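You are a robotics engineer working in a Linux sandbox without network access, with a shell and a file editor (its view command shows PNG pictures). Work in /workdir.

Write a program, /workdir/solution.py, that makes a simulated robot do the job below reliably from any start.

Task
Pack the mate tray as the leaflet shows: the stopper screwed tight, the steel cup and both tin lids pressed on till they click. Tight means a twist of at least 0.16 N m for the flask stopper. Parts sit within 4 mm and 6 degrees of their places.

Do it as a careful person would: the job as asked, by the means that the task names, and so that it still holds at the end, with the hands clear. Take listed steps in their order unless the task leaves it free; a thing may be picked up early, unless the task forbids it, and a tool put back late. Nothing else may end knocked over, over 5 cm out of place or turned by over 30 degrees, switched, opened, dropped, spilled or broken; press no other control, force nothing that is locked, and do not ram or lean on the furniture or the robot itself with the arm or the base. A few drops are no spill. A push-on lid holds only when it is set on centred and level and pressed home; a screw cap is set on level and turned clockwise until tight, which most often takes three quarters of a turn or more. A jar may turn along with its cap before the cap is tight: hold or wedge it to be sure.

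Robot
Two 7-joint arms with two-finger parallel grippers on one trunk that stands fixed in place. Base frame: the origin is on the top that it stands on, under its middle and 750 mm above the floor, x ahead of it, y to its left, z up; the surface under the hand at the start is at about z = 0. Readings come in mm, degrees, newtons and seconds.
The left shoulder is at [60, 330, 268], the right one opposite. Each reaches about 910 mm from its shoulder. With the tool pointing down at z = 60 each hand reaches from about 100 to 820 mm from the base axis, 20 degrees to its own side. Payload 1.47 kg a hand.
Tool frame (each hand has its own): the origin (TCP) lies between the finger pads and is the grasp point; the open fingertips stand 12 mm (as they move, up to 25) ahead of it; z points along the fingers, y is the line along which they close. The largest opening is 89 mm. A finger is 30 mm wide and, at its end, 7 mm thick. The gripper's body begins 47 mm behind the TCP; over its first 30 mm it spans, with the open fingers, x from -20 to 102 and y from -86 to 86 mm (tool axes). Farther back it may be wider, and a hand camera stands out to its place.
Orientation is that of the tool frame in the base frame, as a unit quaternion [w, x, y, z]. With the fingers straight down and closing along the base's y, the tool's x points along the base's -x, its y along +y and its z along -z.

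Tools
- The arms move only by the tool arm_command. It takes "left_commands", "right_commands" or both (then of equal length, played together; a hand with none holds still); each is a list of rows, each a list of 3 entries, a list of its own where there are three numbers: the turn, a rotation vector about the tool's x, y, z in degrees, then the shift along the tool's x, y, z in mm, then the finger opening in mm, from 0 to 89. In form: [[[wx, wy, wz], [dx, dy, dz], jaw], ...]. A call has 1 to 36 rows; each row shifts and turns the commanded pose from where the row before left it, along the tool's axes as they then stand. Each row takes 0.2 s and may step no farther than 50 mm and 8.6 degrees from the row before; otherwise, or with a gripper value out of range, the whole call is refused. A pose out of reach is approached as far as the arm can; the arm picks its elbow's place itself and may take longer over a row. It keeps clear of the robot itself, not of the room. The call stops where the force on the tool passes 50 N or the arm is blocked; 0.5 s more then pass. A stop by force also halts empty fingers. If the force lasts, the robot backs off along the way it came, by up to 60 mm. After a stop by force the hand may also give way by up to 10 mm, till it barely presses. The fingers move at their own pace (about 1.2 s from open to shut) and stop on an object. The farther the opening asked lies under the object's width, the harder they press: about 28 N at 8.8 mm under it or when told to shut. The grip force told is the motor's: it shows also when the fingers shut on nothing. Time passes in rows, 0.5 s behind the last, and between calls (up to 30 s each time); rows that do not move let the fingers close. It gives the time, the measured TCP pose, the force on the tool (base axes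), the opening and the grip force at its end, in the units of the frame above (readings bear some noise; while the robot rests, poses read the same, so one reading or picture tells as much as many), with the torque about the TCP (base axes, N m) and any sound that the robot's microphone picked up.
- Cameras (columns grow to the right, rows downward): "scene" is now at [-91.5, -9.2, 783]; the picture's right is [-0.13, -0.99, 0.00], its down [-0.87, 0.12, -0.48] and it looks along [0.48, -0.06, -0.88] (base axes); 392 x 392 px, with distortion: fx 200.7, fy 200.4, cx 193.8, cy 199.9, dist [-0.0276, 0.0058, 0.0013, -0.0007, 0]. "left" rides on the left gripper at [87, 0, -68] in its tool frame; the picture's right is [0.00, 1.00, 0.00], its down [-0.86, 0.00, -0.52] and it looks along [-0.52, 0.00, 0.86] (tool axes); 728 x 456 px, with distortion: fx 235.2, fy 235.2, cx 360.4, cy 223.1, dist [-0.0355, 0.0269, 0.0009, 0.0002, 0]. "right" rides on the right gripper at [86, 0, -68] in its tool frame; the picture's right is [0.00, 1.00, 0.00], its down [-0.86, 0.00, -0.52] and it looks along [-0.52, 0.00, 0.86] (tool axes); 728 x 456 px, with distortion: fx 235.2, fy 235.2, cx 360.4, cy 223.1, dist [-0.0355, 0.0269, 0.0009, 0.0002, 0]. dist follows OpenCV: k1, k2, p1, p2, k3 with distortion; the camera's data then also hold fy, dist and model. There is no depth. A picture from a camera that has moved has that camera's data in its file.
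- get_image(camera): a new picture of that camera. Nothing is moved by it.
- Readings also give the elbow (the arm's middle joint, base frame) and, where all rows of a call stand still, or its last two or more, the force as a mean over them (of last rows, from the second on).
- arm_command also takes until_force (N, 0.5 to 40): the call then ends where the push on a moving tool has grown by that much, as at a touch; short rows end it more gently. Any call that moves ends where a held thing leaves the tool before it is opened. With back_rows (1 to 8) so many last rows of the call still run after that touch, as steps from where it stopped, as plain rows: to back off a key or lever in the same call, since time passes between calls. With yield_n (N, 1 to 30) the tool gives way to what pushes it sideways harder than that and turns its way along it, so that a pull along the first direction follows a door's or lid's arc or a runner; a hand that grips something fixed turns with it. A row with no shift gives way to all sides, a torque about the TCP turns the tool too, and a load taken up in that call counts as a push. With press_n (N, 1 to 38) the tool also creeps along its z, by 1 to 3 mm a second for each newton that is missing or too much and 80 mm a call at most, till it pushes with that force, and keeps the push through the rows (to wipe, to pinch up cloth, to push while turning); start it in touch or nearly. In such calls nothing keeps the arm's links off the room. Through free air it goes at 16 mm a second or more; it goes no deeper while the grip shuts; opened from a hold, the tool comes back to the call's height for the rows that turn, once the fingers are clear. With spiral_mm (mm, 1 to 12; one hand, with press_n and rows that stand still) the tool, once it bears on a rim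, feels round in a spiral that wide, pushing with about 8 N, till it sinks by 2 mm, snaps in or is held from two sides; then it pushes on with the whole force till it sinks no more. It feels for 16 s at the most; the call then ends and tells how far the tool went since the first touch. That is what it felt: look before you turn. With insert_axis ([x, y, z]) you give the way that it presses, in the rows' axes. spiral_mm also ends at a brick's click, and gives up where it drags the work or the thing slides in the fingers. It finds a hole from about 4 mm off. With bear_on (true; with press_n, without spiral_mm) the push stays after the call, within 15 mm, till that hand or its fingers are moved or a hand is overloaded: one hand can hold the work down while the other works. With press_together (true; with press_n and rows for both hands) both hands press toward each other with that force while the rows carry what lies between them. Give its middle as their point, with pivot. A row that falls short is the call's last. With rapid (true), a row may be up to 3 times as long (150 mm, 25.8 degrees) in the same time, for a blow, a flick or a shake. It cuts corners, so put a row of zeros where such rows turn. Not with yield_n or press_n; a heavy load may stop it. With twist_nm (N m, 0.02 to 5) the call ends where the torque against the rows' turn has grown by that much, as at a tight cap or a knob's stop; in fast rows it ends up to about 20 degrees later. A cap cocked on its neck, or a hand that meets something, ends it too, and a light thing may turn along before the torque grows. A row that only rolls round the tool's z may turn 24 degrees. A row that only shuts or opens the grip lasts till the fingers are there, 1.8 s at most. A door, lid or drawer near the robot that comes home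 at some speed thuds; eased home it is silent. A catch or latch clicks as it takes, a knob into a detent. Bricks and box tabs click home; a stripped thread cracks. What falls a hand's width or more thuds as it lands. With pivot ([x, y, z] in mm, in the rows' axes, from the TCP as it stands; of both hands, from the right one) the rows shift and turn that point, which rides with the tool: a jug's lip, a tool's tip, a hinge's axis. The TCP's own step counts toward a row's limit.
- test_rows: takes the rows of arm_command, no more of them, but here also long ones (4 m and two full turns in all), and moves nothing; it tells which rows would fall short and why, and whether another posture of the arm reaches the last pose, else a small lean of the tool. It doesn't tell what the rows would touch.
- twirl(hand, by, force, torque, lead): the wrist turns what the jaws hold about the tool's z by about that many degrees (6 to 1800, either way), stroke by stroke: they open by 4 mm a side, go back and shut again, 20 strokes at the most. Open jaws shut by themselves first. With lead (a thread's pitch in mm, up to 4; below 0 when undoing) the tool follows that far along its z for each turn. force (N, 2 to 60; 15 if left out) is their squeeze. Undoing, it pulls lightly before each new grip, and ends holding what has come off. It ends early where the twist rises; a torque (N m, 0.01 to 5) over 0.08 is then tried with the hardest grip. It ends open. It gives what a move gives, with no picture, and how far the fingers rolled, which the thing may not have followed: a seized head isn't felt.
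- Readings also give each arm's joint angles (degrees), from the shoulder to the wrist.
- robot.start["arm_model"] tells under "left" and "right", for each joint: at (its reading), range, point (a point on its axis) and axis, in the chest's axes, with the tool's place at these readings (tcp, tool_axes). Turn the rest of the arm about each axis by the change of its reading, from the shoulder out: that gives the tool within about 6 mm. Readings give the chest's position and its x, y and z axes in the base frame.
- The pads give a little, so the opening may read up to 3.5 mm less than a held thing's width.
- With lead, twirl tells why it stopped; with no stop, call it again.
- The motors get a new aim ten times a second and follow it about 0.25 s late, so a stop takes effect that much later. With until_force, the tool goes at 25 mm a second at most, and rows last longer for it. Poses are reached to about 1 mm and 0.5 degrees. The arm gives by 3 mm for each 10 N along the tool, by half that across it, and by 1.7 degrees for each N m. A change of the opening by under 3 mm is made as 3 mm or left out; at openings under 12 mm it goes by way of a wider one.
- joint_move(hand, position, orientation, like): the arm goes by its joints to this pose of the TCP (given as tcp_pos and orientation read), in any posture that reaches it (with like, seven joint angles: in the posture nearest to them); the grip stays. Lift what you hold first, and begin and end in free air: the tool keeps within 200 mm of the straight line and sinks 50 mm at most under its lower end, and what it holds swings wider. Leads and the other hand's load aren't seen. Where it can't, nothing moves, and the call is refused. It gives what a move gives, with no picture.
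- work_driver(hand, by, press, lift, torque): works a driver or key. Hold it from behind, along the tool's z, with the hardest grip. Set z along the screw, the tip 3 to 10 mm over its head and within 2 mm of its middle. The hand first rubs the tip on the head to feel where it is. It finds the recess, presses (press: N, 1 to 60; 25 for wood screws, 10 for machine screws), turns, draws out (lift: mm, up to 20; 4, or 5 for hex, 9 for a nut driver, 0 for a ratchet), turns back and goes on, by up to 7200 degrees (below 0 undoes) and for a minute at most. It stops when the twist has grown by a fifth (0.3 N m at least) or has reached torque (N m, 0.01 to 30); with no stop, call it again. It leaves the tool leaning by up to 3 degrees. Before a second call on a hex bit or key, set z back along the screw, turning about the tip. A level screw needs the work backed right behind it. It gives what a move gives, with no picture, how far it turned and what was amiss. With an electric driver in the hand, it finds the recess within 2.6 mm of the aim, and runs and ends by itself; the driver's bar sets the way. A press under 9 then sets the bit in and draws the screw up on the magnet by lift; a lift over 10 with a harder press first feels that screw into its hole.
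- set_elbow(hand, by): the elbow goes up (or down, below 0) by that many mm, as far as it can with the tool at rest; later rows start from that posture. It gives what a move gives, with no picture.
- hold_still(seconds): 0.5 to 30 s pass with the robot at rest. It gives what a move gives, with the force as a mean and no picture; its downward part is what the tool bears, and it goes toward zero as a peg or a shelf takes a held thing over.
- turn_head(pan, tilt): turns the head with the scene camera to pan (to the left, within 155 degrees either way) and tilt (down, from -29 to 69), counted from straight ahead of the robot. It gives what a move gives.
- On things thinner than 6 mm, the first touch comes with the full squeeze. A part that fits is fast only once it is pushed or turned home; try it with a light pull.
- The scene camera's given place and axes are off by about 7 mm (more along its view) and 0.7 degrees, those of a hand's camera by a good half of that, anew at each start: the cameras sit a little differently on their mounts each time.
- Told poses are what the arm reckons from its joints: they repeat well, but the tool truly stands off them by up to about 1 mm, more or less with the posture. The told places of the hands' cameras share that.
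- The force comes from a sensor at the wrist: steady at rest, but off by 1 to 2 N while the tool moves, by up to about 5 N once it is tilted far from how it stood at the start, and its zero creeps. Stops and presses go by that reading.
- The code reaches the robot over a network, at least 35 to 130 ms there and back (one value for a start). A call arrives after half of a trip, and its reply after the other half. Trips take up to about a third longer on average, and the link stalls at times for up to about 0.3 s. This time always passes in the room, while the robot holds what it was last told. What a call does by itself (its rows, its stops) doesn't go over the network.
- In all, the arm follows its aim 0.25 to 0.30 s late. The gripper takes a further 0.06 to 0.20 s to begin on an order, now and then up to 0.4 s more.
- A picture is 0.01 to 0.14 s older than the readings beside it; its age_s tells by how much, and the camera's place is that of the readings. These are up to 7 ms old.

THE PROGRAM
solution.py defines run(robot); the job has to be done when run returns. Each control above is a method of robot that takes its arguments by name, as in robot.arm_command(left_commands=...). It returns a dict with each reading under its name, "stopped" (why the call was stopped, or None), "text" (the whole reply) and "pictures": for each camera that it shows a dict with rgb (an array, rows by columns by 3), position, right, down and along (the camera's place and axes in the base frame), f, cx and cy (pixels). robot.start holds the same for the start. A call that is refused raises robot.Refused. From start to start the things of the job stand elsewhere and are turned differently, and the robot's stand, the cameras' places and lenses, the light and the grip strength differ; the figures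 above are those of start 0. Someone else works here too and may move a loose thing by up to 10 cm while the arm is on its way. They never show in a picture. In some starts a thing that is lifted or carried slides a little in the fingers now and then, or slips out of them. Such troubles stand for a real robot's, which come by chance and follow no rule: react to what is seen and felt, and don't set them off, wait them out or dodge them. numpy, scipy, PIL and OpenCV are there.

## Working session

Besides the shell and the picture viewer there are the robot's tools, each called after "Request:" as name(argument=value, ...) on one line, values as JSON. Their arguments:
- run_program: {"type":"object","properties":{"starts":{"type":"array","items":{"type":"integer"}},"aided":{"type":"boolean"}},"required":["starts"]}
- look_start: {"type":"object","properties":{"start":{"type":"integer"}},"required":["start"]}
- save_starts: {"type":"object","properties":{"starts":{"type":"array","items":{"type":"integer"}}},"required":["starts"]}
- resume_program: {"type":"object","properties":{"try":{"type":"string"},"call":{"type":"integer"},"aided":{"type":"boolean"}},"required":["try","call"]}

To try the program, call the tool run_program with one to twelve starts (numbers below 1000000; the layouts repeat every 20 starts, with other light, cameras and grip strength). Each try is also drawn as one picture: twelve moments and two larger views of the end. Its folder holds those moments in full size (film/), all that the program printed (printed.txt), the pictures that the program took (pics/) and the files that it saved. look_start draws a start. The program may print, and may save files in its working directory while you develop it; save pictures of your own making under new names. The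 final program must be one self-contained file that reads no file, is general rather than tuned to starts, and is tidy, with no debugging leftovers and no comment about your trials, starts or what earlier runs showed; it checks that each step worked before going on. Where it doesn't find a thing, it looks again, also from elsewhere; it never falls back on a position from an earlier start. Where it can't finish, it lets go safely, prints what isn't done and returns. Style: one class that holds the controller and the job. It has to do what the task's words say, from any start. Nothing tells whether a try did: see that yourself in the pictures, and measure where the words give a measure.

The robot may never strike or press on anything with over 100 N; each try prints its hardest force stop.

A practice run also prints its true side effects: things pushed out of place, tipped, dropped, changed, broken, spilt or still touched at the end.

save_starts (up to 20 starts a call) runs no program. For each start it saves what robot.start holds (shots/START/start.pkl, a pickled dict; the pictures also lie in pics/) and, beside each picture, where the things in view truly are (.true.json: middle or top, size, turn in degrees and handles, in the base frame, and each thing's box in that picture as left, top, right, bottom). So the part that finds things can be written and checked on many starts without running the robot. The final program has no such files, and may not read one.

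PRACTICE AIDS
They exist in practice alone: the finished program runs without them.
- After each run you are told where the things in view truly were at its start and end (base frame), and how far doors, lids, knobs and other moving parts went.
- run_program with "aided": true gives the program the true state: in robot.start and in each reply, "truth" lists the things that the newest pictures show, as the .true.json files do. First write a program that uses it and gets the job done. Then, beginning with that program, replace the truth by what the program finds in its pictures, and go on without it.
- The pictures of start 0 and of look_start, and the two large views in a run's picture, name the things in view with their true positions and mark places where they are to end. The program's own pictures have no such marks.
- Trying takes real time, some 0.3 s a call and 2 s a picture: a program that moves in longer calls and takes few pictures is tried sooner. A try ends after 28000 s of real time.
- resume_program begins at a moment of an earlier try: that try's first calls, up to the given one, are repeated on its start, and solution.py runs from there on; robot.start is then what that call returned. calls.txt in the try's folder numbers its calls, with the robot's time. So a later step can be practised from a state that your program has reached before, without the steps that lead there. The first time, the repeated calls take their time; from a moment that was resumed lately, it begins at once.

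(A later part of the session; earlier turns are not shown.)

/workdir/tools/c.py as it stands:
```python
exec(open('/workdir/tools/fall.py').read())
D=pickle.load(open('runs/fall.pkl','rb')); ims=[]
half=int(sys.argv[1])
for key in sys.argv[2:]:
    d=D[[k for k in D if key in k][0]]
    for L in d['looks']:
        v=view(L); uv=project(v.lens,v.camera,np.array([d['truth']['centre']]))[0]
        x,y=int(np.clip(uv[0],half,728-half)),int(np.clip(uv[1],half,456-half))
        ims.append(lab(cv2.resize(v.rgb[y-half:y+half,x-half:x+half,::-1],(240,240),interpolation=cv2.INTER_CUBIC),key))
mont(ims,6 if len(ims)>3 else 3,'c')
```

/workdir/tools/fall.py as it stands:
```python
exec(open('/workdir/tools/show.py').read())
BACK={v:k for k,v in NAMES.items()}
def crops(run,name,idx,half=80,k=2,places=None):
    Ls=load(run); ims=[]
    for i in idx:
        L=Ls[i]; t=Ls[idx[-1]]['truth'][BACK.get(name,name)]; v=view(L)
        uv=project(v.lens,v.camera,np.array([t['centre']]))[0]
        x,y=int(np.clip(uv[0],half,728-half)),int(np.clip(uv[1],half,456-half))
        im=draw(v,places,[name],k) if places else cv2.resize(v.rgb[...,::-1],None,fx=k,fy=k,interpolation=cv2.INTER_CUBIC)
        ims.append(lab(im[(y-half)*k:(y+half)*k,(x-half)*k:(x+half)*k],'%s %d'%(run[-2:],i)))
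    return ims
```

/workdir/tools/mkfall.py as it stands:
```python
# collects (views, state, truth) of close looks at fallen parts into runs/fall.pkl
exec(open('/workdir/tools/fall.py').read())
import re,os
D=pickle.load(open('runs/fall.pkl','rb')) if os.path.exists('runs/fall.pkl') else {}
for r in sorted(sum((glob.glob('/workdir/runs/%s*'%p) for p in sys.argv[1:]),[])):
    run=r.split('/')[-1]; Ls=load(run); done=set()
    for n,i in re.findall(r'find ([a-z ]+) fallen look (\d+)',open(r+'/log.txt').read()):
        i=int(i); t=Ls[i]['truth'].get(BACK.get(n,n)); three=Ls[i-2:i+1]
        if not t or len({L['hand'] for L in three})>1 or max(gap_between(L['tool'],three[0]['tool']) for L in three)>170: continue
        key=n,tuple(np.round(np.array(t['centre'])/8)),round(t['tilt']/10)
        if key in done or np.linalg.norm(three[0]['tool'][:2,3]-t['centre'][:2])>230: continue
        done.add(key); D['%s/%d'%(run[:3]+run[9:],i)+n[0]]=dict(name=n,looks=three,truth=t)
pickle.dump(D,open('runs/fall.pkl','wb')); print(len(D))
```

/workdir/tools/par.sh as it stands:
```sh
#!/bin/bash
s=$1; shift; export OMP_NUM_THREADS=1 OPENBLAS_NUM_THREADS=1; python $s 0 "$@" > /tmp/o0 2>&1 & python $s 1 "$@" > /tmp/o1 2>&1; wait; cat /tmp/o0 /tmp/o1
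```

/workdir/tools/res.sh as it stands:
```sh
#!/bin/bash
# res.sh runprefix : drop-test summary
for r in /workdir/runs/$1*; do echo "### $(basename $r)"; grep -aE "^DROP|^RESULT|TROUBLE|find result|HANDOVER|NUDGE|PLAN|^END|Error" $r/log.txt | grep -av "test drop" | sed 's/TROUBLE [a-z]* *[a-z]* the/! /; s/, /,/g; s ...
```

```bash
cd /workdir; W=130 bash tools/res.sh 044 | sed 's/the commanded.*//' | head -230
```

```text
### 044_start80
PLAN sugar lid left cost 1.4 lean 0 grip 0 [ 247. -249.    0.]
DROP sugar lid (131.09080683154338,np.float64(49.03723967793108),np.float64(-27.096551588004655))
f sugar lid True ([-0.3,-0.3,0.0],0)
PLAN sugar lid left cost 1.1 lean 0 grip 0 [ 246. -227.    0.]
PLAN sugar lid right cost 3.4 lean 0 grip 0 [305. 200.   0.]
RESULT sugar lid True 0
PLAN sugar lid right cost 3.3 lean 0 grip 0 [305. 200.   0.]
DROP sugar lid (101.42584386602876,np.float64(11.054816692162097),np.float64(-52.18990754294613))
f sugar lid True ([-1.2,-1.3,-2.0],'tilt 180/168')
PLAN sugar lid left cost 2.4 lean 0 grip 180 [ 258. -265.   26.]
HANDOVER cost 5.4 [380.0,14.2,320.0,83.1,41.0,-41.0]
RESULT sugar lid True 0
PLAN yerba lid right cost 2.7 lean 0 grip 0 [ 466. -324.    0.]
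!  yerba lid isn't where it was expected
f yerba lid True ([-1.8,-0.4,0.0],0)
PLAN yerba lid right cost 2.7 lean 0 grip 0 [ 418. -386.    0.]
DROP yerba lid (131.09080683154338,np.float64(49.03723967793108),np.float64(-27.096551588004655))
f yerba lid True ([-0.9,0.2,1.5],'tilt 145/146')
PLAN yerba lid left cost 7.8 lean 15 grip 160 [ 147. -255.   27.]
HANDOVER cost 10.7 [380.0,14.0,315.9,24.6,101.1,-120.4]
RESULT yerba lid True 0
PLAN yerba lid right cost 3.2 lean 0 grip 0 [ 380. -100.    0.]
DROP yerba lid (101.42584386602876,np.float64(11.054816692162097),np.float64(-52.18990754294613))
f yerba lid True ([-0.7,0.1,0.0],0)
PLAN yerba lid left cost 5.5 lean 15 grip 15 [ 196. -275.    0.]
PLAN yerba lid left cost 4.7 lean 0 grip 0 [ 230. -250.    0.]
RESULT yerba lid True 0
PLAN stopper left cost 5.7 lean 0 grip 0 [388. 130.   0.]
DROP stopper (86.8231796405208,np.float64(-37.16049118268212),np.float64(-23.384185078645782))
f stopper True ([-0.7,-0.7,0.1],'tilt 68/69')
PLAN stopper right cost 5.3 lean 30 grip 98 [393. 160.  13.]
HANDOVER cost 12.2 [380.0,-5.1,302.1,-42.4,30.3,66.5]
RESULT stopper True 0
PLAN stopper left cost 5.8 lean 0 grip 0 [405. 125.   0.]
DROP stopper (129.5164689429036,np.float64(-59.57987047154342),np.float64(-36.69577223225781))
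f stopper True ([9.4,-7.0,3.7],'tilt 109/69')
NUDGE left [168.  50.  37.] [265.  72.  37.]
f stopper True ([-0.4,-0.6,-0.9],'tilt 90/90')
PLAN stopper right cost 2.2 lean 0 grip 90 [280.  76.  18.]
HANDOVER cost 10.5 [380.0,-7.6,303.5,-44.8,5.0,12.1]
RESULT stopper True 0
PLAN cup left cost 1.9 lean 0 grip 0 [442.   5.  -0.]
DROP cup (62.12711336641803,np.float64(5.942672350729959),np.float64(-48.83813119463635))
f cup True ([-0.7,-0.9,-1.0],'tilt 180/180')
PLAN cup right cost 1.0 lean 0 grip 180 [413.  75.  34.]
HANDOVER cost 2.8 [380.0,-11.6,320.0,-64.4,-76.4,-76.4]
RESULT cup True 0
PLAN cup left cost 1.8 lean 0 grip 0 [405.   0.   0.]
DROP cup (87.42888730323303,np.float64(-62.3088907897835),np.float64(14.070442418089629))
f cup True ([-0.3,-0.9,-1.0],'tilt 180/180')
PLAN cup right cost 2.7 lean 0 grip 180 [510.  65.  34.]
HANDOVER cost 4.6 [380.0,-11.6,320.0,-17.2,-118.4,-118.4]
RESULT cup True 0
END packed 0 cpu 552 MB 318
### 044_start81
PLAN sugar lid left cost 3.3 lean 15 grip 15 [ 158. -244.    0.]
DROP sugar lid (64.50415024707107,np.float64(47.44078915514282),np.float64(-38.45337645482924))
f sugar lid True ([-0.3,-1.2,0.5],'tilt 144/146')
PLAN sugar lid left cost 8.4 lean 0 grip 144 [467. 182.  26.]
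HANDOVER cost 11.4 [380.0,13.6,312.7,69.5,22.8,-31.4]
RESULT sugar lid True 0
PLAN sugar lid right cost 3.3 lean 0 grip 0 [430. 125.   0.]
DROP sugar lid (55.487074461299486,np.float64(44.43022539658836),np.float64(61.8632548356815))
f sugar lid True ([-0.4,0.4,-0.1],'tilt 149/146')
PLAN sugar lid left cost 3.8 lean 0 grip 149 [512. 150.  26.]
!  left hand fell short: stopped in row 5 (left hand): the held thing left the tool
f sugar lid True ([-0.5,-0.3,-0.6],'tilt 148/146')
NUDGE left [563. 162.  55.] [473. 119.  55.]
f sugar lid True ([-0.2,-0.4,-0.0],'tilt 146/146')
PLAN sugar lid left cost 3.5 lean 0 grip 146 [504. 137.  26.]
HANDOVER cost 6.4 [380.0,13.6,313.0,65.7,-38.4,51.9]
RESULT sugar lid True 0
PLAN yerba lid right cost 5.4 lean 15 grip 15 [ 252. -313.    0.]
DROP yerba lid (64.50415024707107,np.float64(47.44078915514282),np.float64(-38.45337645482924))
f yerba lid True ([-1.0,0.4,0.0],0)
PLAN yerba lid right cost 5.3 lean 15 grip 15 [ 243. -252.    0.]
PLAN yerba lid right cost 3.8 lean 0 grip 0 [180. 225.   0.]
!  right hand fell short: stopped in row 1 (right hand): the held thing left the tool
f yerba lid True ([-1.6,-0.2,0.0],0)
PLAN yerba lid right cost 2.9 lean 0 grip 0 [146. 121.   0.]
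RESULT yerba lid True 0
PLAN yerba lid right cost 3.8 lean 0 grip 0 [180. 225.   0.]
DROP yerba lid (55.487074461299486,np.float64(44.43022539658836),np.float64(61.8632548356815))
f yerba lid True ([-3.8,1.4,-5.0],'tilt 180/168')
PLAN yerba lid right cost 6.4 lean 30 grip 150 [ 191. -397.   26.]
HANDOVER cost 37.3 [380.0,-13.8,313.9,-74.1,14.0,18.2]
PLAN yerba lid right cost 6.2 lean 15 grip 15 [ 255. -250.    0.]
!  right arm was stopped: stopped (right hand): the held thing left the tool
f yerba lid True ([-0.7,-0.0,-0.2],'tilt 150/146')
PLAN yerba lid left cost 13.7 lean 0 grip 150 [361.  15.  26.]
HANDOVER cost 16.8 [380.0,13.8,313.8,57.8,58.4,-76.2]
RESULT yerba lid True 0
PLAN stopper right cost 6.9 lean 0 grip 0 [ 485. -162.    0.]
DROP stopper (163.07931450175454,np.float64(3.9905448005866804),np.float64(-47.96634994232143))
f stopper True ([10.4,-2.5,4.9],'tilt 110/69')
NUDGE left [ 300. -326.   27.] [ 316. -269.   27.]
f stopper True ([7.8,7.4,4.9],'tilt 105/69')
PLAN stopper right cost 1.1 lean 0 grip 105 [ 316. -226.   27.]
!  fingers didn't get the stopper
f stopper True ([0.1,0.4,-0.1],'tilt 68/69')
PLAN stopper left cost 12.7 lean 33 grip 35 [ 289. -250.   13.]
PLAN stopper left cost 6.7 lean 0 grip 0 [ 255. -250.    0.]
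RESULT stopper True 0
PLAN stopper left cost 6.6 lean 0 grip 0 [ 255. -250.    0.]
DROP stopper (112.4829512247873,np.float64(40.48094801752476),np.float64(-46.77048138668435))
f stopper True ([-0.4,0.4,1.3],'tilt 176/180')
PLAN stopper right cost 8.3 lean 0 grip 176 [ 300. -312.   29.]
HANDOVER cost 14.5 [379.6,-10.7,319.4,-83.2,-36.1,-38.6]
!  left hand fell short: stopped in row 33 (left hand): the held thing left the tool
f stopper True ([-0.5,-0.5,0.1],'tilt 176/180')
PLAN stopper right cost 3.0 lean 0 grip 176 [ 256. -180.   28.]
HANDOVER cost 9.2 [379.9,-10.7,319.2,-87.8,-7.3,-8.0]
RESULT stopper True 0
PLAN cup left cost 2.1 lean 0 grip 0 [325. 340.  -0.]
DROP cup (148.72577984077185,np.float64(19.53656920920439),np.float64(33.6827748521112))
f cup True ([2.0,-0.9,-1.0],'tilt 0/180')
PLAN cup left cost 3.5 lean 15 grip 15 [313. 298.  -0.]
!  left hand fell short: stopped in row 26 (left hand): the held thing left the tool
f cup True ([-0.7,-0.4,-1.0],'tilt 180/180')
PLAN cup left cost 1.0 lean 0 grip 180 [434. 286.  34.]
HANDOVER cost 3.5 [380.0,11.6,320.0,88.1,-21.8,21.8]
RESULT cup True 0
PLAN cup left cost 1.8 lean 0 grip 0 [430. 275.   0.]
DROP cup (100.62263371070219,np.float64(-53.9983503816404),np.float64(-16.139655570736156))
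f cup True ([-0.4,-0.6,-0.0],0)
PLAN cup left cost 2.1 lean 0 grip 0 [430. 244.  -0.]
RESULT cup True 0
END packed 0 cpu 1475 MB 311
### 044_start82
PLAN sugar lid right cost 3.8 lean 0 grip 0 [ 483. -468.    0.]
DROP sugar lid (63.29814828966958,np.float64(-51.02970472989024),np.float64(-20.373089029177876))
f sugar lid True ([-1.2,0.0,0.0],0)
PLAN sugar lid left cost 2.8 lean 0 grip 0 [256. 112.   0.]
RESULT sugar lid True 0
PLAN sugar lid left cost 3.0 lean 0 grip 0 [230. 125.   0.]
DROP sugar lid (155.03754986557965,np.float64(39.26837242496413),np.float64(-24.13434298603867))
f sugar lid True ([-1.6,0.1,1.2],'tilt 145/146')
PLAN sugar lid right cost 8.0 lean 30 grip 175 [207. 327.  27.]
HANDOVER cost 10.9 [380.0,-14.2,318.9,-31.6,-105.5,-110.5]
RESULT sugar lid True 0
PLAN yerba lid right cost 5.4 lean 15 grip 15 [ 223. -289.    0.]
DROP yerba lid (63.29814828966958,np.float64(-51.02970472989024),np.float64(-20.373089029177876))
f yerba lid True ([-1.3,-0.2,0.9],'tilt 145/146')
PLAN yerba lid left cost 6.7 lean 30 grip 115 [188. 297.  27.]
HANDOVER cost 9.6 [380.0,12.0,307.3,51.5,-31.6,57.5]
RESULT yerba lid True 0
PLAN yerba lid right cost 3.4 lean 0 grip 0 [230. 250.   0.]
DROP yerba lid (155.03754986557965,np.float64(39.26837242496413),np.float64(-24.13434298603867))
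f yerba lid True ([-2.2,-0.1,-0.0],0)
NUDGE left [-62.  55.  26.] [-22. 100.  26.]
!  left hand has no free way
f yerba lid False False
f yerba lid False False
f yerba lid True ([-1.7,0.1,0.0],0)
NUDGE left [47. 93. 46.] [-13.  85.  46.]
f yerba lid False False
f yerba lid False False
f yerba lid True ([-1.3,0.0,0.0],0)
PLAN yerba lid left cost 7.8 lean 15 grip 15 [-31.  73.   0.]
PLAN yerba lid right cost 3.7 lean 0 grip 0 [230. 250.   0.]
RESULT yerba lid True 0
PLAN stopper left cost 5.7 lean 0 grip 0 [201.  -7.   0.]
DROP stopper (73.4796812105584,np.float64(15.59989422495612),np.float64(-48.31884771480144))
f stopper True ([-1.1,-0.4,0.0],0)
PLAN stopper left cost 5.7 lean 0 grip 0 [148.   3.   0.]
RESULT stopper True 0
PLAN stopper right cost 5.7 lean 0 grip 0 [180.   0.   0.]
!  stopper isn't where it was expected
f stopper True ([-0.8,0.1,-0.0],0)
PLAN stopper right cost 5.9 lean 0 grip 0 [256.  59.  -0.]
DROP stopper (84.76055458660505,np.float64(-35.476629384469476),np.float64(53.619030571917826))
TROUBLE stopper joint_move was refused: it found no way there; nothing moved
TROUBLE stopper joint_move was refused: it found no way there; nothing moved
TROUBLE stopper joint_move was refused: it found no way there; nothing moved
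TROUBLE stopper joint_move was refused: it found no way there; nothing moved
TROUBLE stopper joint_move was refused: it found no way there; nothing moved
TROUBLE stopper joint_move was refused: it found no way there; nothing moved
TROUBLE stopper joint_move was refused: it found no way there; nothing moved
TROUBLE stopper joint_move was refused: it found no way there; nothing moved
RESULT stopper False 180
TROUBLE stopper joint_move was refused: it found no way there; nothing moved
TROUBLE stopper joint_move was refused: it found no way there; nothing moved
TROUBLE stopper joint_move was refused: it found no way there; nothing moved
END packed 0 cpu 410 MB 314
### 044_start83
NUDGE right [ 516. -269.   38.] [ 456. -267.   38.]
f sugar lid True ([-0.2,-0.3,0.0],0)
NUDGE left [ 384. -261.   27.] [ 443. -269.   27.]
f sugar lid True ([-0.7,0.6,0.0],0)
NUDGE right [ 532. -296.   43.] [ 479. -268.   43.]
f sugar lid True ([0.2,-0.3,0.0],0)
NUDGE right [ 488. -217.   45.] [ 452. -265.   45.]
f sugar lid True ([-0.1,-0.3,0.0],0)
TROUBLE sugar lid neither hand can fetch the sugar lid
NUDGE right [ 451. -228.   30.] [ 442. -288.   30.]
f sugar lid True ([-0.1,-0.5,0.0],0)
NUDGE right [ 434. -381.   27.] [ 435. -321.   27.]
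f sugar lid True ([-0.2,-0.3,0.0],0)
NUDGE right [ 383. -285.   27.] [ 443. -279.   27.]
f sugar lid True ([-0.5,-1.1,0.0],0)
NUDGE right [ 522. -242.   30.] [ 475. -279.   30.]
f sugar lid True ([-0.5,-0.0,0.0],0)
TROUBLE sugar lid neither hand can fetch the sugar lid
NUDGE right [ 476. -343.   27.] [ 441. -294.   27.]
f sugar lid True ([0.1,-0.9,0.0],0)
NUDGE right [ 391. -215.   33.] [ 427. -263.   33.]
f sugar lid True ([-0.3,-0.4,0.0],0)
NUDGE right [ 473. -346.   26.] [ 439. -296.   26.]
f sugar lid True ([0.2,-0.3,0.0],0)
NUDGE right [ 388. -217.   36.] [ 427. -264.   36.]
f sugar lid True ([0.7,-0.9,0.0],0)
TROUBLE sugar lid neither hand can fetch the sugar lid
NUDGE right [ 393. -211.   33.] [ 425. -262.   33.]
f sugar lid True ([0.3,-0.3,0.0],0)
NUDGE right [ 411. -349.   27.] [ 442. -298.   27.]
f sugar lid True ([-0.1,-0.6,0.0],0)
NUDGE right [ 513. -250.   30.] [ 455. -263.   30.]
f sugar lid True ([0.4,-0.9,0.0],0)
NUDGE left [ 430. -220.   30.] [ 419. -279.   30.]
f sugar lid True ([-1.0,-0.1,-0.0],0)
TROUBLE sugar lid neither hand can fetch the sugar lid
NUDGE right [ 366. -346.   27.] [ 419. -318.   27.]
f sugar lid True ([-0.0,-0.6,0.0],0)
NUDGE right [ 485. -343.   27.] [ 454. -291.   27.]
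f sugar lid True ([-0.2,-0.5,0.0],0)
NUDGE left [ 383. -239.   32.] [ 440. -258.   32.]
f sugar lid True ([-1.0,-0.2,0.0],0)
NUDGE right [ 525. -297.   27.] [ 473. -267.   27.]
f sugar lid True ([-0.6,-0.6,0.0],0)
```

```bash
cd /workdir; W=130 bash tools/res.sh 044_start83 | sed 's/np.float64//g' | awk '/RESULT sugar lid/{f=1} f' | head -60; grep -an "DROP stopper (84" -B8 -A14 runs/044_start82/log.txt | cut -c1-220; grep -an "no free way" -B12 -A12 runs/044_start82/log.txt | grep -av find | cut -c1-200
```

```text
RESULT sugar lid False 0
PLAN yerba lid right cost 2.8 lean 0 grip 0 [353. -86.   0.]
DROP yerba lid (111.04619572459615,(-57.495439644355244),(-43.56762080150035))
f yerba lid True ([0.1,-0.4,0.0],0)
PLAN yerba lid right cost 3.7 lean 0 grip 0 [162. 214.   0.]
RESULT yerba lid True 0
PLAN yerba lid right cost 2.7 lean 0 grip 0 [180. 200.   0.]
DROP yerba lid (71.67603607220704,(-46.73471479477421),(-2.9315921532798814))
TROUBLE yerba lid joint_move was refused: it found no way there; nothing moved
TROUBLE yerba lid joint_move was refused: it found no way there; nothing moved
TROUBLE yerba lid joint_move was refused: it found no way there; nothing moved
TROUBLE yerba lid joint_move was refused: it found no way there; nothing moved
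TROUBLE yerba lid joint_move was refused: it found no way there; nothing moved
TROUBLE yerba lid joint_move was refused: it found no way there; nothing moved
TROUBLE yerba lid joint_move was refused: it found no way there; nothing moved
TROUBLE yerba lid joint_move was refused: it found no way there; nothing moved
TROUBLE yerba lid joint_move was refused: it found no way there; nothing moved
RESULT yerba lid False 0
TROUBLE yerba lid joint_move was refused: it found no way there; nothing moved
TROUBLE yerba lid joint_move was refused: it found no way there; nothing moved
TROUBLE yerba lid joint_move was refused: it found no way there; nothing moved
END packed 0 cpu 1854 MB 315
541-   #520 1191.6 arm_c r 12 {'until_force': 5} [257.3, 59.0, 38.1] F [-1.2, -0.3, -0.6] Tz 0.01 o 61.6   
542-  measure stopper look 97 moved [0.3, -0.4, 0.0, -0.0, -0.0, -0.0] seen 95 share 0.87 vs truth ([-0.1, -0.2, -0.0], 0)
543-   #523 1194.7 arm_c r 1  [257.3, 59.0, 38.2] F [-1.2, -0.6, -0.5] Tz 0.01 o 38.2   
544-   #524 1196.3 arm_c r 5  [257.3, 59.1, 98.3] F [-0.9, -0.2, -0.6] Tz -0.01 o 38.2   
545-   #525 1198.0 arm_c r 5  [257.7, 58.3, 238.5] F [-1.1, 0.0, -0.8] Tz -0.01 o 38.2   
546-   #526 1199.1 joint r   [179.7, -0.7, 252.8] F [-1.6, 0.0, -0.2] Tz -0.01 o 38.2   [68, -24, 2, 136, 0, 68, -50]
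547-   #527 1202.7 arm_c r 9  [180.7, 0.1, 252.9] F [0.2, -1.7, 1.1] Tz 0.01 o 38.2   
548-   #528 1204.3 arm_c r 4  [181.0, 0.0, 161.0] F [0.4, -2.1, 0.8] Tz 0.04 o 38.2  {'right hand out of reach, approached as far as the arm can': "row 4 (row 4: the arm would meet the robot's body; short by 29.0 mm and 
549:DROP stopper (84.76055458660505, np.float64(-35.476629384469476), np.float64(53.619030571917826))
550-  SLIDE stopper [-38.2 -78.6 157.4] tilt 178 call 529
551-   #529 1205.5 arm_c r 1  [180.9, 0.0, 161.0] F [0.3, -1.9, 1.2] Tz 0.03 o 49.7  {'heard': 'thud'} 
552-  SLIDE stopper [ 7.4 -2.1 12.8] tilt 180 call 530
553-TROUBLE stopper test drop
554-KEEP recover530 call 530
555-   #531 joint_move REFUSED it found no way there; nothing moved
556-TROUBLE stopper joint_move was refused: it found no way there; nothing moved
557-KEEP recover531 call 531
558-   #532 joint_move REFUSED it found no way there; nothing moved
559-TROUBLE stopper joint_move was refused: it found no way there; nothing moved
560-KEEP recover532 call 532
561-   #533 joint_move REFUSED it found no way there; nothing moved
562-TROUBLE stopper joint_move was refused: it found no way there; nothing moved
563-KEEP recover533 call 533
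290-  measure flask look 52 moved [-0.3, 0.4, 0.0, -0.0, -0.0, -0.0] seen 423 share 0.78 vs truth ([-0.4, 0.6, 0.0], 0)
291-  measure sugar tin look 52 moved [0.2, 0.1, 0.0, 0.0, -0.0, 1.1] seen 130 share 0.62 vs truth ([-0.7, -1.2, 0.0], 2)
292-  measure yerba tin look 52 moved [-0.3, -1.5, -0.0, -0.0, 0.0, -1.1] seen 268 share 0.69 vs truth ([-1.0, -2.1, -0.0], -2)
293-  measure gourd look 52 moved [-0.4, 0.0, -0.0, 0.0, 0.0, 0.0] seen 265 share 0.64 vs truth ([-0.9, 0.5, 0.0], 0)
294-  measure block look 52 moved [0.0, -0.0, 0.0, -0.0, 0.0, 0.0] seen 0 share 0.00 vs truth ([-0.5, 0.8, -0.0], 1)
295-  measure stand look 52 moved [-0.1, -0.6, -0.0, 0.0, -0.0, -0.0] seen 445 share 0.68 vs truth ([-2.1, 1.0, -0.0], 0)
296-  measure sugar lid look 52 moved [0.2, 0.5, 0.0, -0.0, 0.0, -0.0] seen 335 share 0.66 vs truth ([-1.1, 0.4, -0.0], 0)
297-  measure stopper look 52 moved [-0.4, 0.3, 0.0, -0.0, -0.0, 0.0] seen 151 share 0.80 vs truth ([-1.2, 0.4, 0.0], 0)
298-  measure cup look 52 moved [-1.1, 0.2, -0.0, 0.0, -0.0, -0.0] seen 146 share 0.73 vs truth ([-2.4, -0.6, -0.0], 0)
299-  NUDGE left [-62.  55.  26.] [-22. 100.  26.]
300-   #296 723.8 joint r   [520.9, -548.3, 288.6] F [-0.8, -0.2, -0.4] Tz -0.01 o 29.9   [-25, 6, 0, 100, 0, 74, -60]
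301-   #297 726.6 joint r   [-192.2, -690.1, 335.3] F [-0.6, -0.6, -0.5] Tz 0.0 o 29.9   [-121, -8, -4, 108, -1, 80, 1]
302:TROUBLE yerba lid the left hand has no free way
303-KEEP recover297 call 297
304-   #298 742.9 joint l   [-191.9, 690.7, 334.8] F [0.1, -0.2, -0.5] Tz 0.0 o 73.1   [-120, -8, -4, 108, -1, 80, 1]
305-   #299 743.9 arm_c l 1  [-191.8, 690.7, 334.7] F [0.1, -0.2, -0.5] Tz 0.0 o 82.4   
306-  measure tray look 52 moved [0.0, 0.0, 0.0, -0.0, 0.0, -0.0] seen 0 share 0.00 vs truth ([-0.7, 0.8, 0.0], 0)
307-  measure flask look 52 moved [0.0, 0.0, 0.0, 0.0, 0.0, 0.0] seen 0 share 0.00 vs truth ([-0.4, 0.6, 0.0], 0)
308-  measure sugar tin look 52 moved [0.0, 0.0, -0.0, 0.0, -0.0, -0.0] seen 0 share 0.00 vs truth ([-0.7, -1.2, 0.0], 2)
309-  measure yerba tin look 52 moved [0.0, 0.0, -0.0, 0.0, 0.0, -0.0] seen 0 share 0.00 vs truth ([-1.0, -2.1, -0.0], -2)
310-  measure gourd look 52 moved [0.0, 0.0, -0.0, 0.0, 0.0, -0.0] seen 0 share 0.00 vs truth ([-0.9, 0.5, 0.0], 0)
311-  measure block look 52 moved [0.0, -0.0, 0.0, -0.0, 0.0, 0.0] seen 0 share 0.00 vs truth ([-0.5, 0.8, -0.0], 1)
312-  measure stand look 52 moved [-0.0, 0.0, -0.0, -0.0, -0.0, -0.0] seen 0 share 0.00 vs truth ([-2.1, 1.0, -0.0], 0)
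313-  measure sugar lid look 52 moved [0.0, -0.0, -0.0, 0.0, -0.0, 0.0] seen 0 share 0.00 vs truth ([-1.1, 0.4, -0.0], 0)
314-  measure yerba lid look 52 moved [0.0, 0.0, -0.0, 0.0, 0.0, -0.0] seen 0 share 0.00 vs truth ([-2.2, -0.1, -0.0], 0)
```

```bash
cd /workdir; python tools/mkfall.py 044_start80 044_start81 044_start82; bash tools/par.sh tools/t_fall.py 044 | sort -k3 ; grep -a "find cup" runs/044_start8[01]/log.txt | cut -c1-700
```

```text
84
9 of 12
10 of 13
BAD 04481/141c cup z18 tilt 180 4s | true: c0.83 e0.39 d2 t0 | false: c0.85 e0.66 d1 t175
ok  04480/116c cup z18 tilt 180 4s | true: c0.87 e0.54 d2 t0 | false: c0.87 e0.50 d2 t180
ok  04480/105c cup z18 tilt 180 4s | true: c0.89 e0.56 d2 t0 | false: c0.89 e0.51 d1 t180
ok  04481/148c cup z18 tilt 180 5s | true: c0.89 e0.50 d1 t0 | false: c0.90 e0.55 d1 t180
ok  04481/123s stopper z14 tilt 180 3s | true: c0.69 e0.54 d1 t5 | false: c0.70 e0.25 d5 t90
ok  04481/130s stopper z14 tilt 180 3s | true: c0.71 e0.50 d1 t0 | false: c0.69 e0.41 d1 t8
BAD 04480/88s stopper z18 tilt 69 2s | true: - | false: c0.67 e0.40 d6 t21
BAD 04481/102s stopper z18 tilt 69 3s | true: - | false: c0.72 e0.35 d1 t80
BAD 04481/96s stopper z18 tilt 69 3s | true: - | false: c0.72 e0.37 d12 t40
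ok  04480/77s stopper z18 tilt 69 3s | true: c0.71 e0.58 d1 t0 | false: c0.71 e0.42 d12 t42
ok  04480/94s stopper z19 tilt 90 2s | true: c0.72 e0.68 d1 t0 | false: c0.71 e0.33 d5 t24
ok  04482/19s sugar lid z14 tilt 0 5s | true: c0.81 e0.62 d2 t0 | false: c0.73 e0.41 d5 t14
ok  04480/19s sugar lid z14 tilt 0 5s | true: c0.91 e0.63 d1 t0 | false: c0.85 e0.33 d1 t180
ok  04482/30s sugar lid z15 tilt 146 3s | true: c0.70 e0.68 d2 t2 | false: c0.70 e0.46 d15 t106
ok  04481/19s sugar lid z15 tilt 146 4s | true: c0.74 e0.62 d1 t2 | false: c0.77 e0.45 d3 t34
ok  04481/30s sugar lid z15 tilt 146 4s | true: c0.77 e0.50 d2 t4 | false: c0.77 e0.49 d10 t116
ok  04481/42s sugar lid z15 tilt 146 4s | true: c0.79 e0.54 d0 t0 | false: c0.78 e0.43 d3 t146
BAD 04480/34s sugar lid z15 tilt 168 5s | true: c0.74 e0.56 d1 t8 | false: c0.77 e0.59 d3 t12
ok  04481/64y yerba lid z14 tilt 0 4s | true: c0.83 e0.57 d2 t5 | false: c0.83 e0.35 d3 t180
ok  04480/62y yerba lid z14 tilt 0 4s | true: c0.88 e0.66 d1 t0 | false: c0.88 e0.43 d8 t180
ok  04481/53y yerba lid z14 tilt 0 5s | true: c0.89 e0.59 d2 t4 | false: c0.78 e0.58 d3 t8
ok  04482/41y yerba lid z15 tilt 146 5s | true: c0.73 e0.67 d2 t1 | false: c0.73 e0.40 d14 t109
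ok  04481/85y yerba lid z15 tilt 146 5s | true: c0.80 e0.50 d1 t3 | false: c0.80 e0.47 d3 t34
ok  04480/51y yerba lid z15 tilt 146 5s | true: c0.85 e0.50 d1 t0 | false: c0.83 e0.46 d2 t14
BAD 04481/75y yerba lid z18 tilt 168 4s | true: - | false: c0.75 e0.55 d6 t8
runs/044_start80/log.txt:  find cup standing look 105 [('0.84 0.50', ([0.4, -0.9, -1.0], 'tilt 0/180')), ('0.67 0.50', ([0.4, -0.9, -1.0], 'tilt 0/180')), ('0.66 0.50', ([0.4, -0.9, -1.0], 'tilt 0/180'))]
runs/044_start80/log.txt:  find cup fallen look 105 [('0.88 0.22', ([0.2, 1.1, -4.3], 'tilt 5/180')), ('0.88 0.50', ([0.4, -0.9, -1.0], 'tilt 0/180')), ('0.88 0.15', ([0.1, 0.5, -5.3], 'tilt 175/180')), ('0.88 0.57', ([-0.9, -1.3, -1.0], 'tilt 180/180')), ('0.85 0.17', ([0.1, 0.6, -5.1], 'tilt 175/180')), ('0.85 0.54', ([-0.9, -1.3, -1.0], 'tilt 180/180')), ('0.85 0.13', ([0.2, 1.9, -5.1], 'tilt 5/180')), ('0.85 0.50', ([0.4, -0.9, -1.0], 'tilt 0/180')), ('0.89 0.27', ([0.6, 6.3, 6.0], 'tilt 29/180')), ('0.89 0.50', ([0.4, -0.9, -1.0], 'tilt 0/180')), ('0.89 0.22', ([-0.9, -6.2, 16.2], 'tilt 143/180')), ('0.89 0.57', ([-0.9, -1.2, -1.0], 'tilt 180/180')), ('0.85 0.26', ([2.4, 0.0, -3.2], 'ti
runs/044_start80/log.txt:  find cup standing look 108 [('0.88 0.50', ([0.4, -0.7, -1.0], 'tilt 0/180')), ('0.70 0.50', ([0.4, -0.7, -1.0], 'tilt 0/180')), ('0.68 0.50', ([0.4, -0.7, -1.0], 'tilt 0/180'))]
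runs/044_start80/log.txt:  find cup fallen look 108 [('0.94 0.39', ([0.2, 0.5, -3.4], 'tilt 3/180')), ('0.94 0.51', ([0.4, -0.7, -1.0], 'tilt 0/180')), ('0.94 0.40', ([-2.1, 0.1, 0.4], 'tilt 172/180')), ('0.94 0.59', ([-0.7, -0.9, -1.0], 'tilt 180/180')), ('0.92 0.41', ([-1.3, -0.6, -1.2], 'tilt 177/180')), ('0.92 0.59', ([-0.7, -0.9, -1.0], 'tilt 180/180')), ('0.92 0.37', ([0.1, 0.4, -3.5], 'tilt 3/180')), ('0.92 0.50', ([0.4, -0.7, -1.0], 'tilt 0/180')), ('0.92 0.26', ([2.1, 0.0, -3.2], 'tilt 6/180')), ('0.92 0.50', ([0.4, -0.7, -1.0], 'tilt 0/180')), ('0.92 0.43', ([-5.3, -2.7, 12.8], 'tilt 142/180')), ('0.92 0.59', ([-0.7, -0.9, -1.0], 'tilt 180/180')), ('0.92 0.09', ([-1.4, 1.7, -3.8], 
runs/044_start80/log.txt:  find cup standing look 116 [('0.84 0.49', ([1.4, -1.6, -1.0], 'tilt 0/180')), ('0.72 0.49', ([1.4, -1.6, -1.0], 'tilt 0/180')), ('0.67 0.47', ([1.4, -1.6, -1.0], 'tilt 0/180')), ('0.65 0.51', ([1.4, -1.8, -1.0], 'tilt 0/180'))]
runs/044_start80/log.txt:  find cup fallen look 116 [('0.88 0.10', ([2.8, 1.3, -6.4], 'tilt 4/180')), ('0.88 0.52', ([1.4, -1.8, -1.0], 'tilt 0/180')), ('0.88 0.25', ([6.4, 0.9, 4.3], 'tilt 178/180')), ('0.88 0.53', ([-0.5, -1.1, -1.0], 'tilt 180/180')), ('0.85 0.21', ([5.0, 0.7, 5.4], 'tilt 176/180')), ('0.85 0.52', ([-0.5, -1.2, -1.0], 'tilt 180/180')), ('0.85 0.09', ([3.1, 1.4, -6.3], 'tilt 5/180')), ('0.85 0.49', ([1.3, -1.5, -1.0], 'tilt 0/180')), ('0.87 0.17', ([3.9, -2.0, 0.0], 'tilt 16/180')), ('0.87 0.49', ([1.4, -1.8, -1.0], 'tilt 0/180')), ('0.87 0.24', ([-2.9, 5.5, 8.9], 'tilt 137/180')), ('0.87 0.53', ([-0.5, -1.1, -1.0], 'tilt 180/180')), ('0.84 0.13', ([2.5, 1.0, -6.3], 'tilt 
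runs/044_start80/log.txt:  find cup standing look 119 [('0.90 0.49', ([1.3, -1.2, -1.0], 'tilt 0/180')), ('0.73 0.49', ([1.3, -1.1, -1.0], 'tilt 0/180')), ('0.72 0.49', ([1.3, -1.2, -1.0], 'tilt 0/180')), ('0.70 0.50', ([1.3, -1.2, -1.0], 'tilt 0/180'))]
runs/044_start80/log.txt:  find cup fallen look 119 [('0.94 0.41', ([0.8, -1.0, -3.3], 'tilt 3/180')), ('0.94 0.50', ([1.3, -1.1, -1.0], 'tilt 0/180')), ('0.94 0.45', ([-0.3, -0.7, -2.8], 'tilt 179/180')), ('0.94 0.53', ([-0.3, -0.9, -1.0], 'tilt 180/180')), ('0.92 0.45', ([-0.3, -0.7, -2.8], 'tilt 179/180')), ('0.92 0.53', ([-0.3, -0.9, -1.0], 'tilt 180/180')), ('0.92 0.41', ([0.8, -0.9, -3.3], 'tilt 3/180')), ('0.92 0.51', ([1.3, -1.2, -1.0], 'tilt 0/180')), ('0.92 0.12', ([2.4, -2.9, -2.4], 'tilt 12/180')), ('0.92 0.50', ([1.2, -1.1, -1.0], 'tilt 0/180')), ('0.92 0.18', ([-1.1, 4.7, 15.8], 'tilt 146/180')), ('0.92 0.53', ([-0.3, -0.9, -1.0], 'tilt 180/180')), ('0.91 0.08', ([1.1, 2.2, -3.
runs/044_start81/log.txt:  find cup standing look 141 [('0.83 0.47', ([2.0, -0.9, -1.0], 'tilt 0/180')), ('0.68 0.47', ([2.0, -1.0, -1.0], 'tilt 0/180')), ('0.67 0.47', ([2.0, -0.9, -1.0], 'tilt 0/180')), ('0.63 0.47', ([2.0, -0.9, -1.0], 'tilt 0/180'))]
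runs/044_start81/log.txt:  find cup fallen look 141 [('0.86 0.63', ([-1.1, -0.8, 0.3], 'tilt 5/180')), ('0.86 0.47', ([2.0, -1.1, -1.0], 'tilt 0/180')), ('0.86 0.17', ([-3.4, -2.3, 11.7], 'tilt 157/180')), ('0.86 0.20', ([-5.2, 5.9, -1.0], 'tilt 180/180')), ('0.85 0.01', ([-0.4, -0.8, 19.6], 'tilt 162/180')), ('0.85 0.20', ([-6.0, -8.4, -1.0], 'tilt 180/180')), ('0.85 0.63', ([-1.0, -0.8, 0.3], 'tilt 5/180')), ('0.85 0.47', ([2.0, -0.9, -1.0], 'tilt 0/180')), ('0.83 0.66', ([-1.0, -0.8, 0.4], 'tilt 5/180')), ('0.83 0.48', ([2.0, -0.9, -1.0], 'tilt 0/180')), ('0.83 0.00', ([-1.0, 0.3, 32.5], 'tilt 172/180')), ('0.83 0.40', ([-0.2, -1.2, -1.0], 'tilt 180/180')), ('0.84 0.64', ([-1.1, -0.8, 0.3
runs/044_start81/log.txt:  find cup standing look 148 [('0.84 0.53', ([-0.1, -0.2, -1.0], 'tilt 0/180')), ('0.66 0.53', ([-0.1, -0.2, -1.0], 'tilt 0/180')), ('0.65 0.53', ([-0.1, -0.3, -1.0], 'tilt 0/180'))]
runs/044_start81/log.txt:  find cup fallen look 148 [('0.90 0.63', ([-2.8, -0.1, 1.6], 'tilt 11/180')), ('0.90 0.53', ([-0.1, -0.2, -1.0], 'tilt 0/180')), ('0.90 0.40', ([-3.6, 0.8, 4.1], 'tilt 167/180')), ('0.90 0.35', ([-7.7, 0.5, -1.0], 'tilt 180/180')), ('0.87 0.16', ([3.4, -4.1, -3.0], 'tilt 171/180')), ('0.87 0.52', ([-0.8, -0.4, -1.0], 'tilt 180/180')), ('0.87 0.63', ([-2.7, -0.2, 1.6], 'tilt 10/180')), ('0.87 0.54', ([-0.2, -0.3, -1.0], 'tilt 0/180')), ('0.89 0.08', ([3.1, 0.1, -5.0], 'tilt 9/180')), ('0.89 0.53', ([-0.1, -0.2, -1.0], 'tilt 0/180')), ('0.89 0.00', ([-3.4, -1.0, 29.8], 'tilt 166/180')), ('0.89 0.50', ([-0.8, -0.4, -1.0], 'tilt 180/180')), ('0.88 0.19', ([0.8, 4.8, 1.8
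runs/044_start81/log.txt:  find cup standing look 151 [('0.91 0.50', ([-0.0, -0.2, -1.0], 'tilt 0/180')), ('0.72 0.49', ([0.0, -0.2, -1.0], 'tilt 0/180')), ('0.70 0.49', ([-0.0, -0.2, -1.0], 'tilt 0/180'))]
runs/044_start81/log.txt:  find cup fallen look 151 [('0.94 0.14', ([0.0, -0.5, -4.8], 'tilt 5/180')), ('0.94 0.50', ([-0.0, -0.2, -1.0], 'tilt 0/180')), ('0.94 0.32', ([-2.7, -0.6, 7.9], 'tilt 166/180')), ('0.94 0.35', ([-7.6, 1.2, -1.0], 'tilt 180/180')), ('0.92 0.22', ([-4.2, 1.6, 1.7], 'tilt 163/180')), ('0.92 0.34', ([-7.6, 1.0, -1.0], 'tilt 180/180')), ('0.92 0.11', ([-0.2, 0.9, -4.7], 'tilt 7/180')), ('0.92 0.50', ([-0.0, -0.2, -1.0], 'tilt 0/180')), ('0.94 0.08', ([3.2, 0.4, -4.9], 'tilt 9/180')), ('0.94 0.50', ([-0.0, -0.2, -1.0], 'tilt 0/180')), ('0.94 0.05', ([-6.1, -1.2, 18.6], 'tilt 146/180')), ('0.94 0.52', ([-0.7, -0.4, -1.0], 'tilt 180/180')), ('0.93 0.58', ([-2.7, -0.6, 1.6]
runs/044_start81/log.txt:  find cup standing look 159 [('0.85 0.75', ([-0.4, -0.6, -0.0], 0)), ('0.67 0.74', ([-0.4, -0.6, -0.0], 0))]
```

```bash
cd /workdir; python tools/c.py 36 04481/141c 04480/105c 04481/148c 04480/88s 04481/96s 04481/102s 04481/123s 04480/94s
```

```text
(no output)
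```

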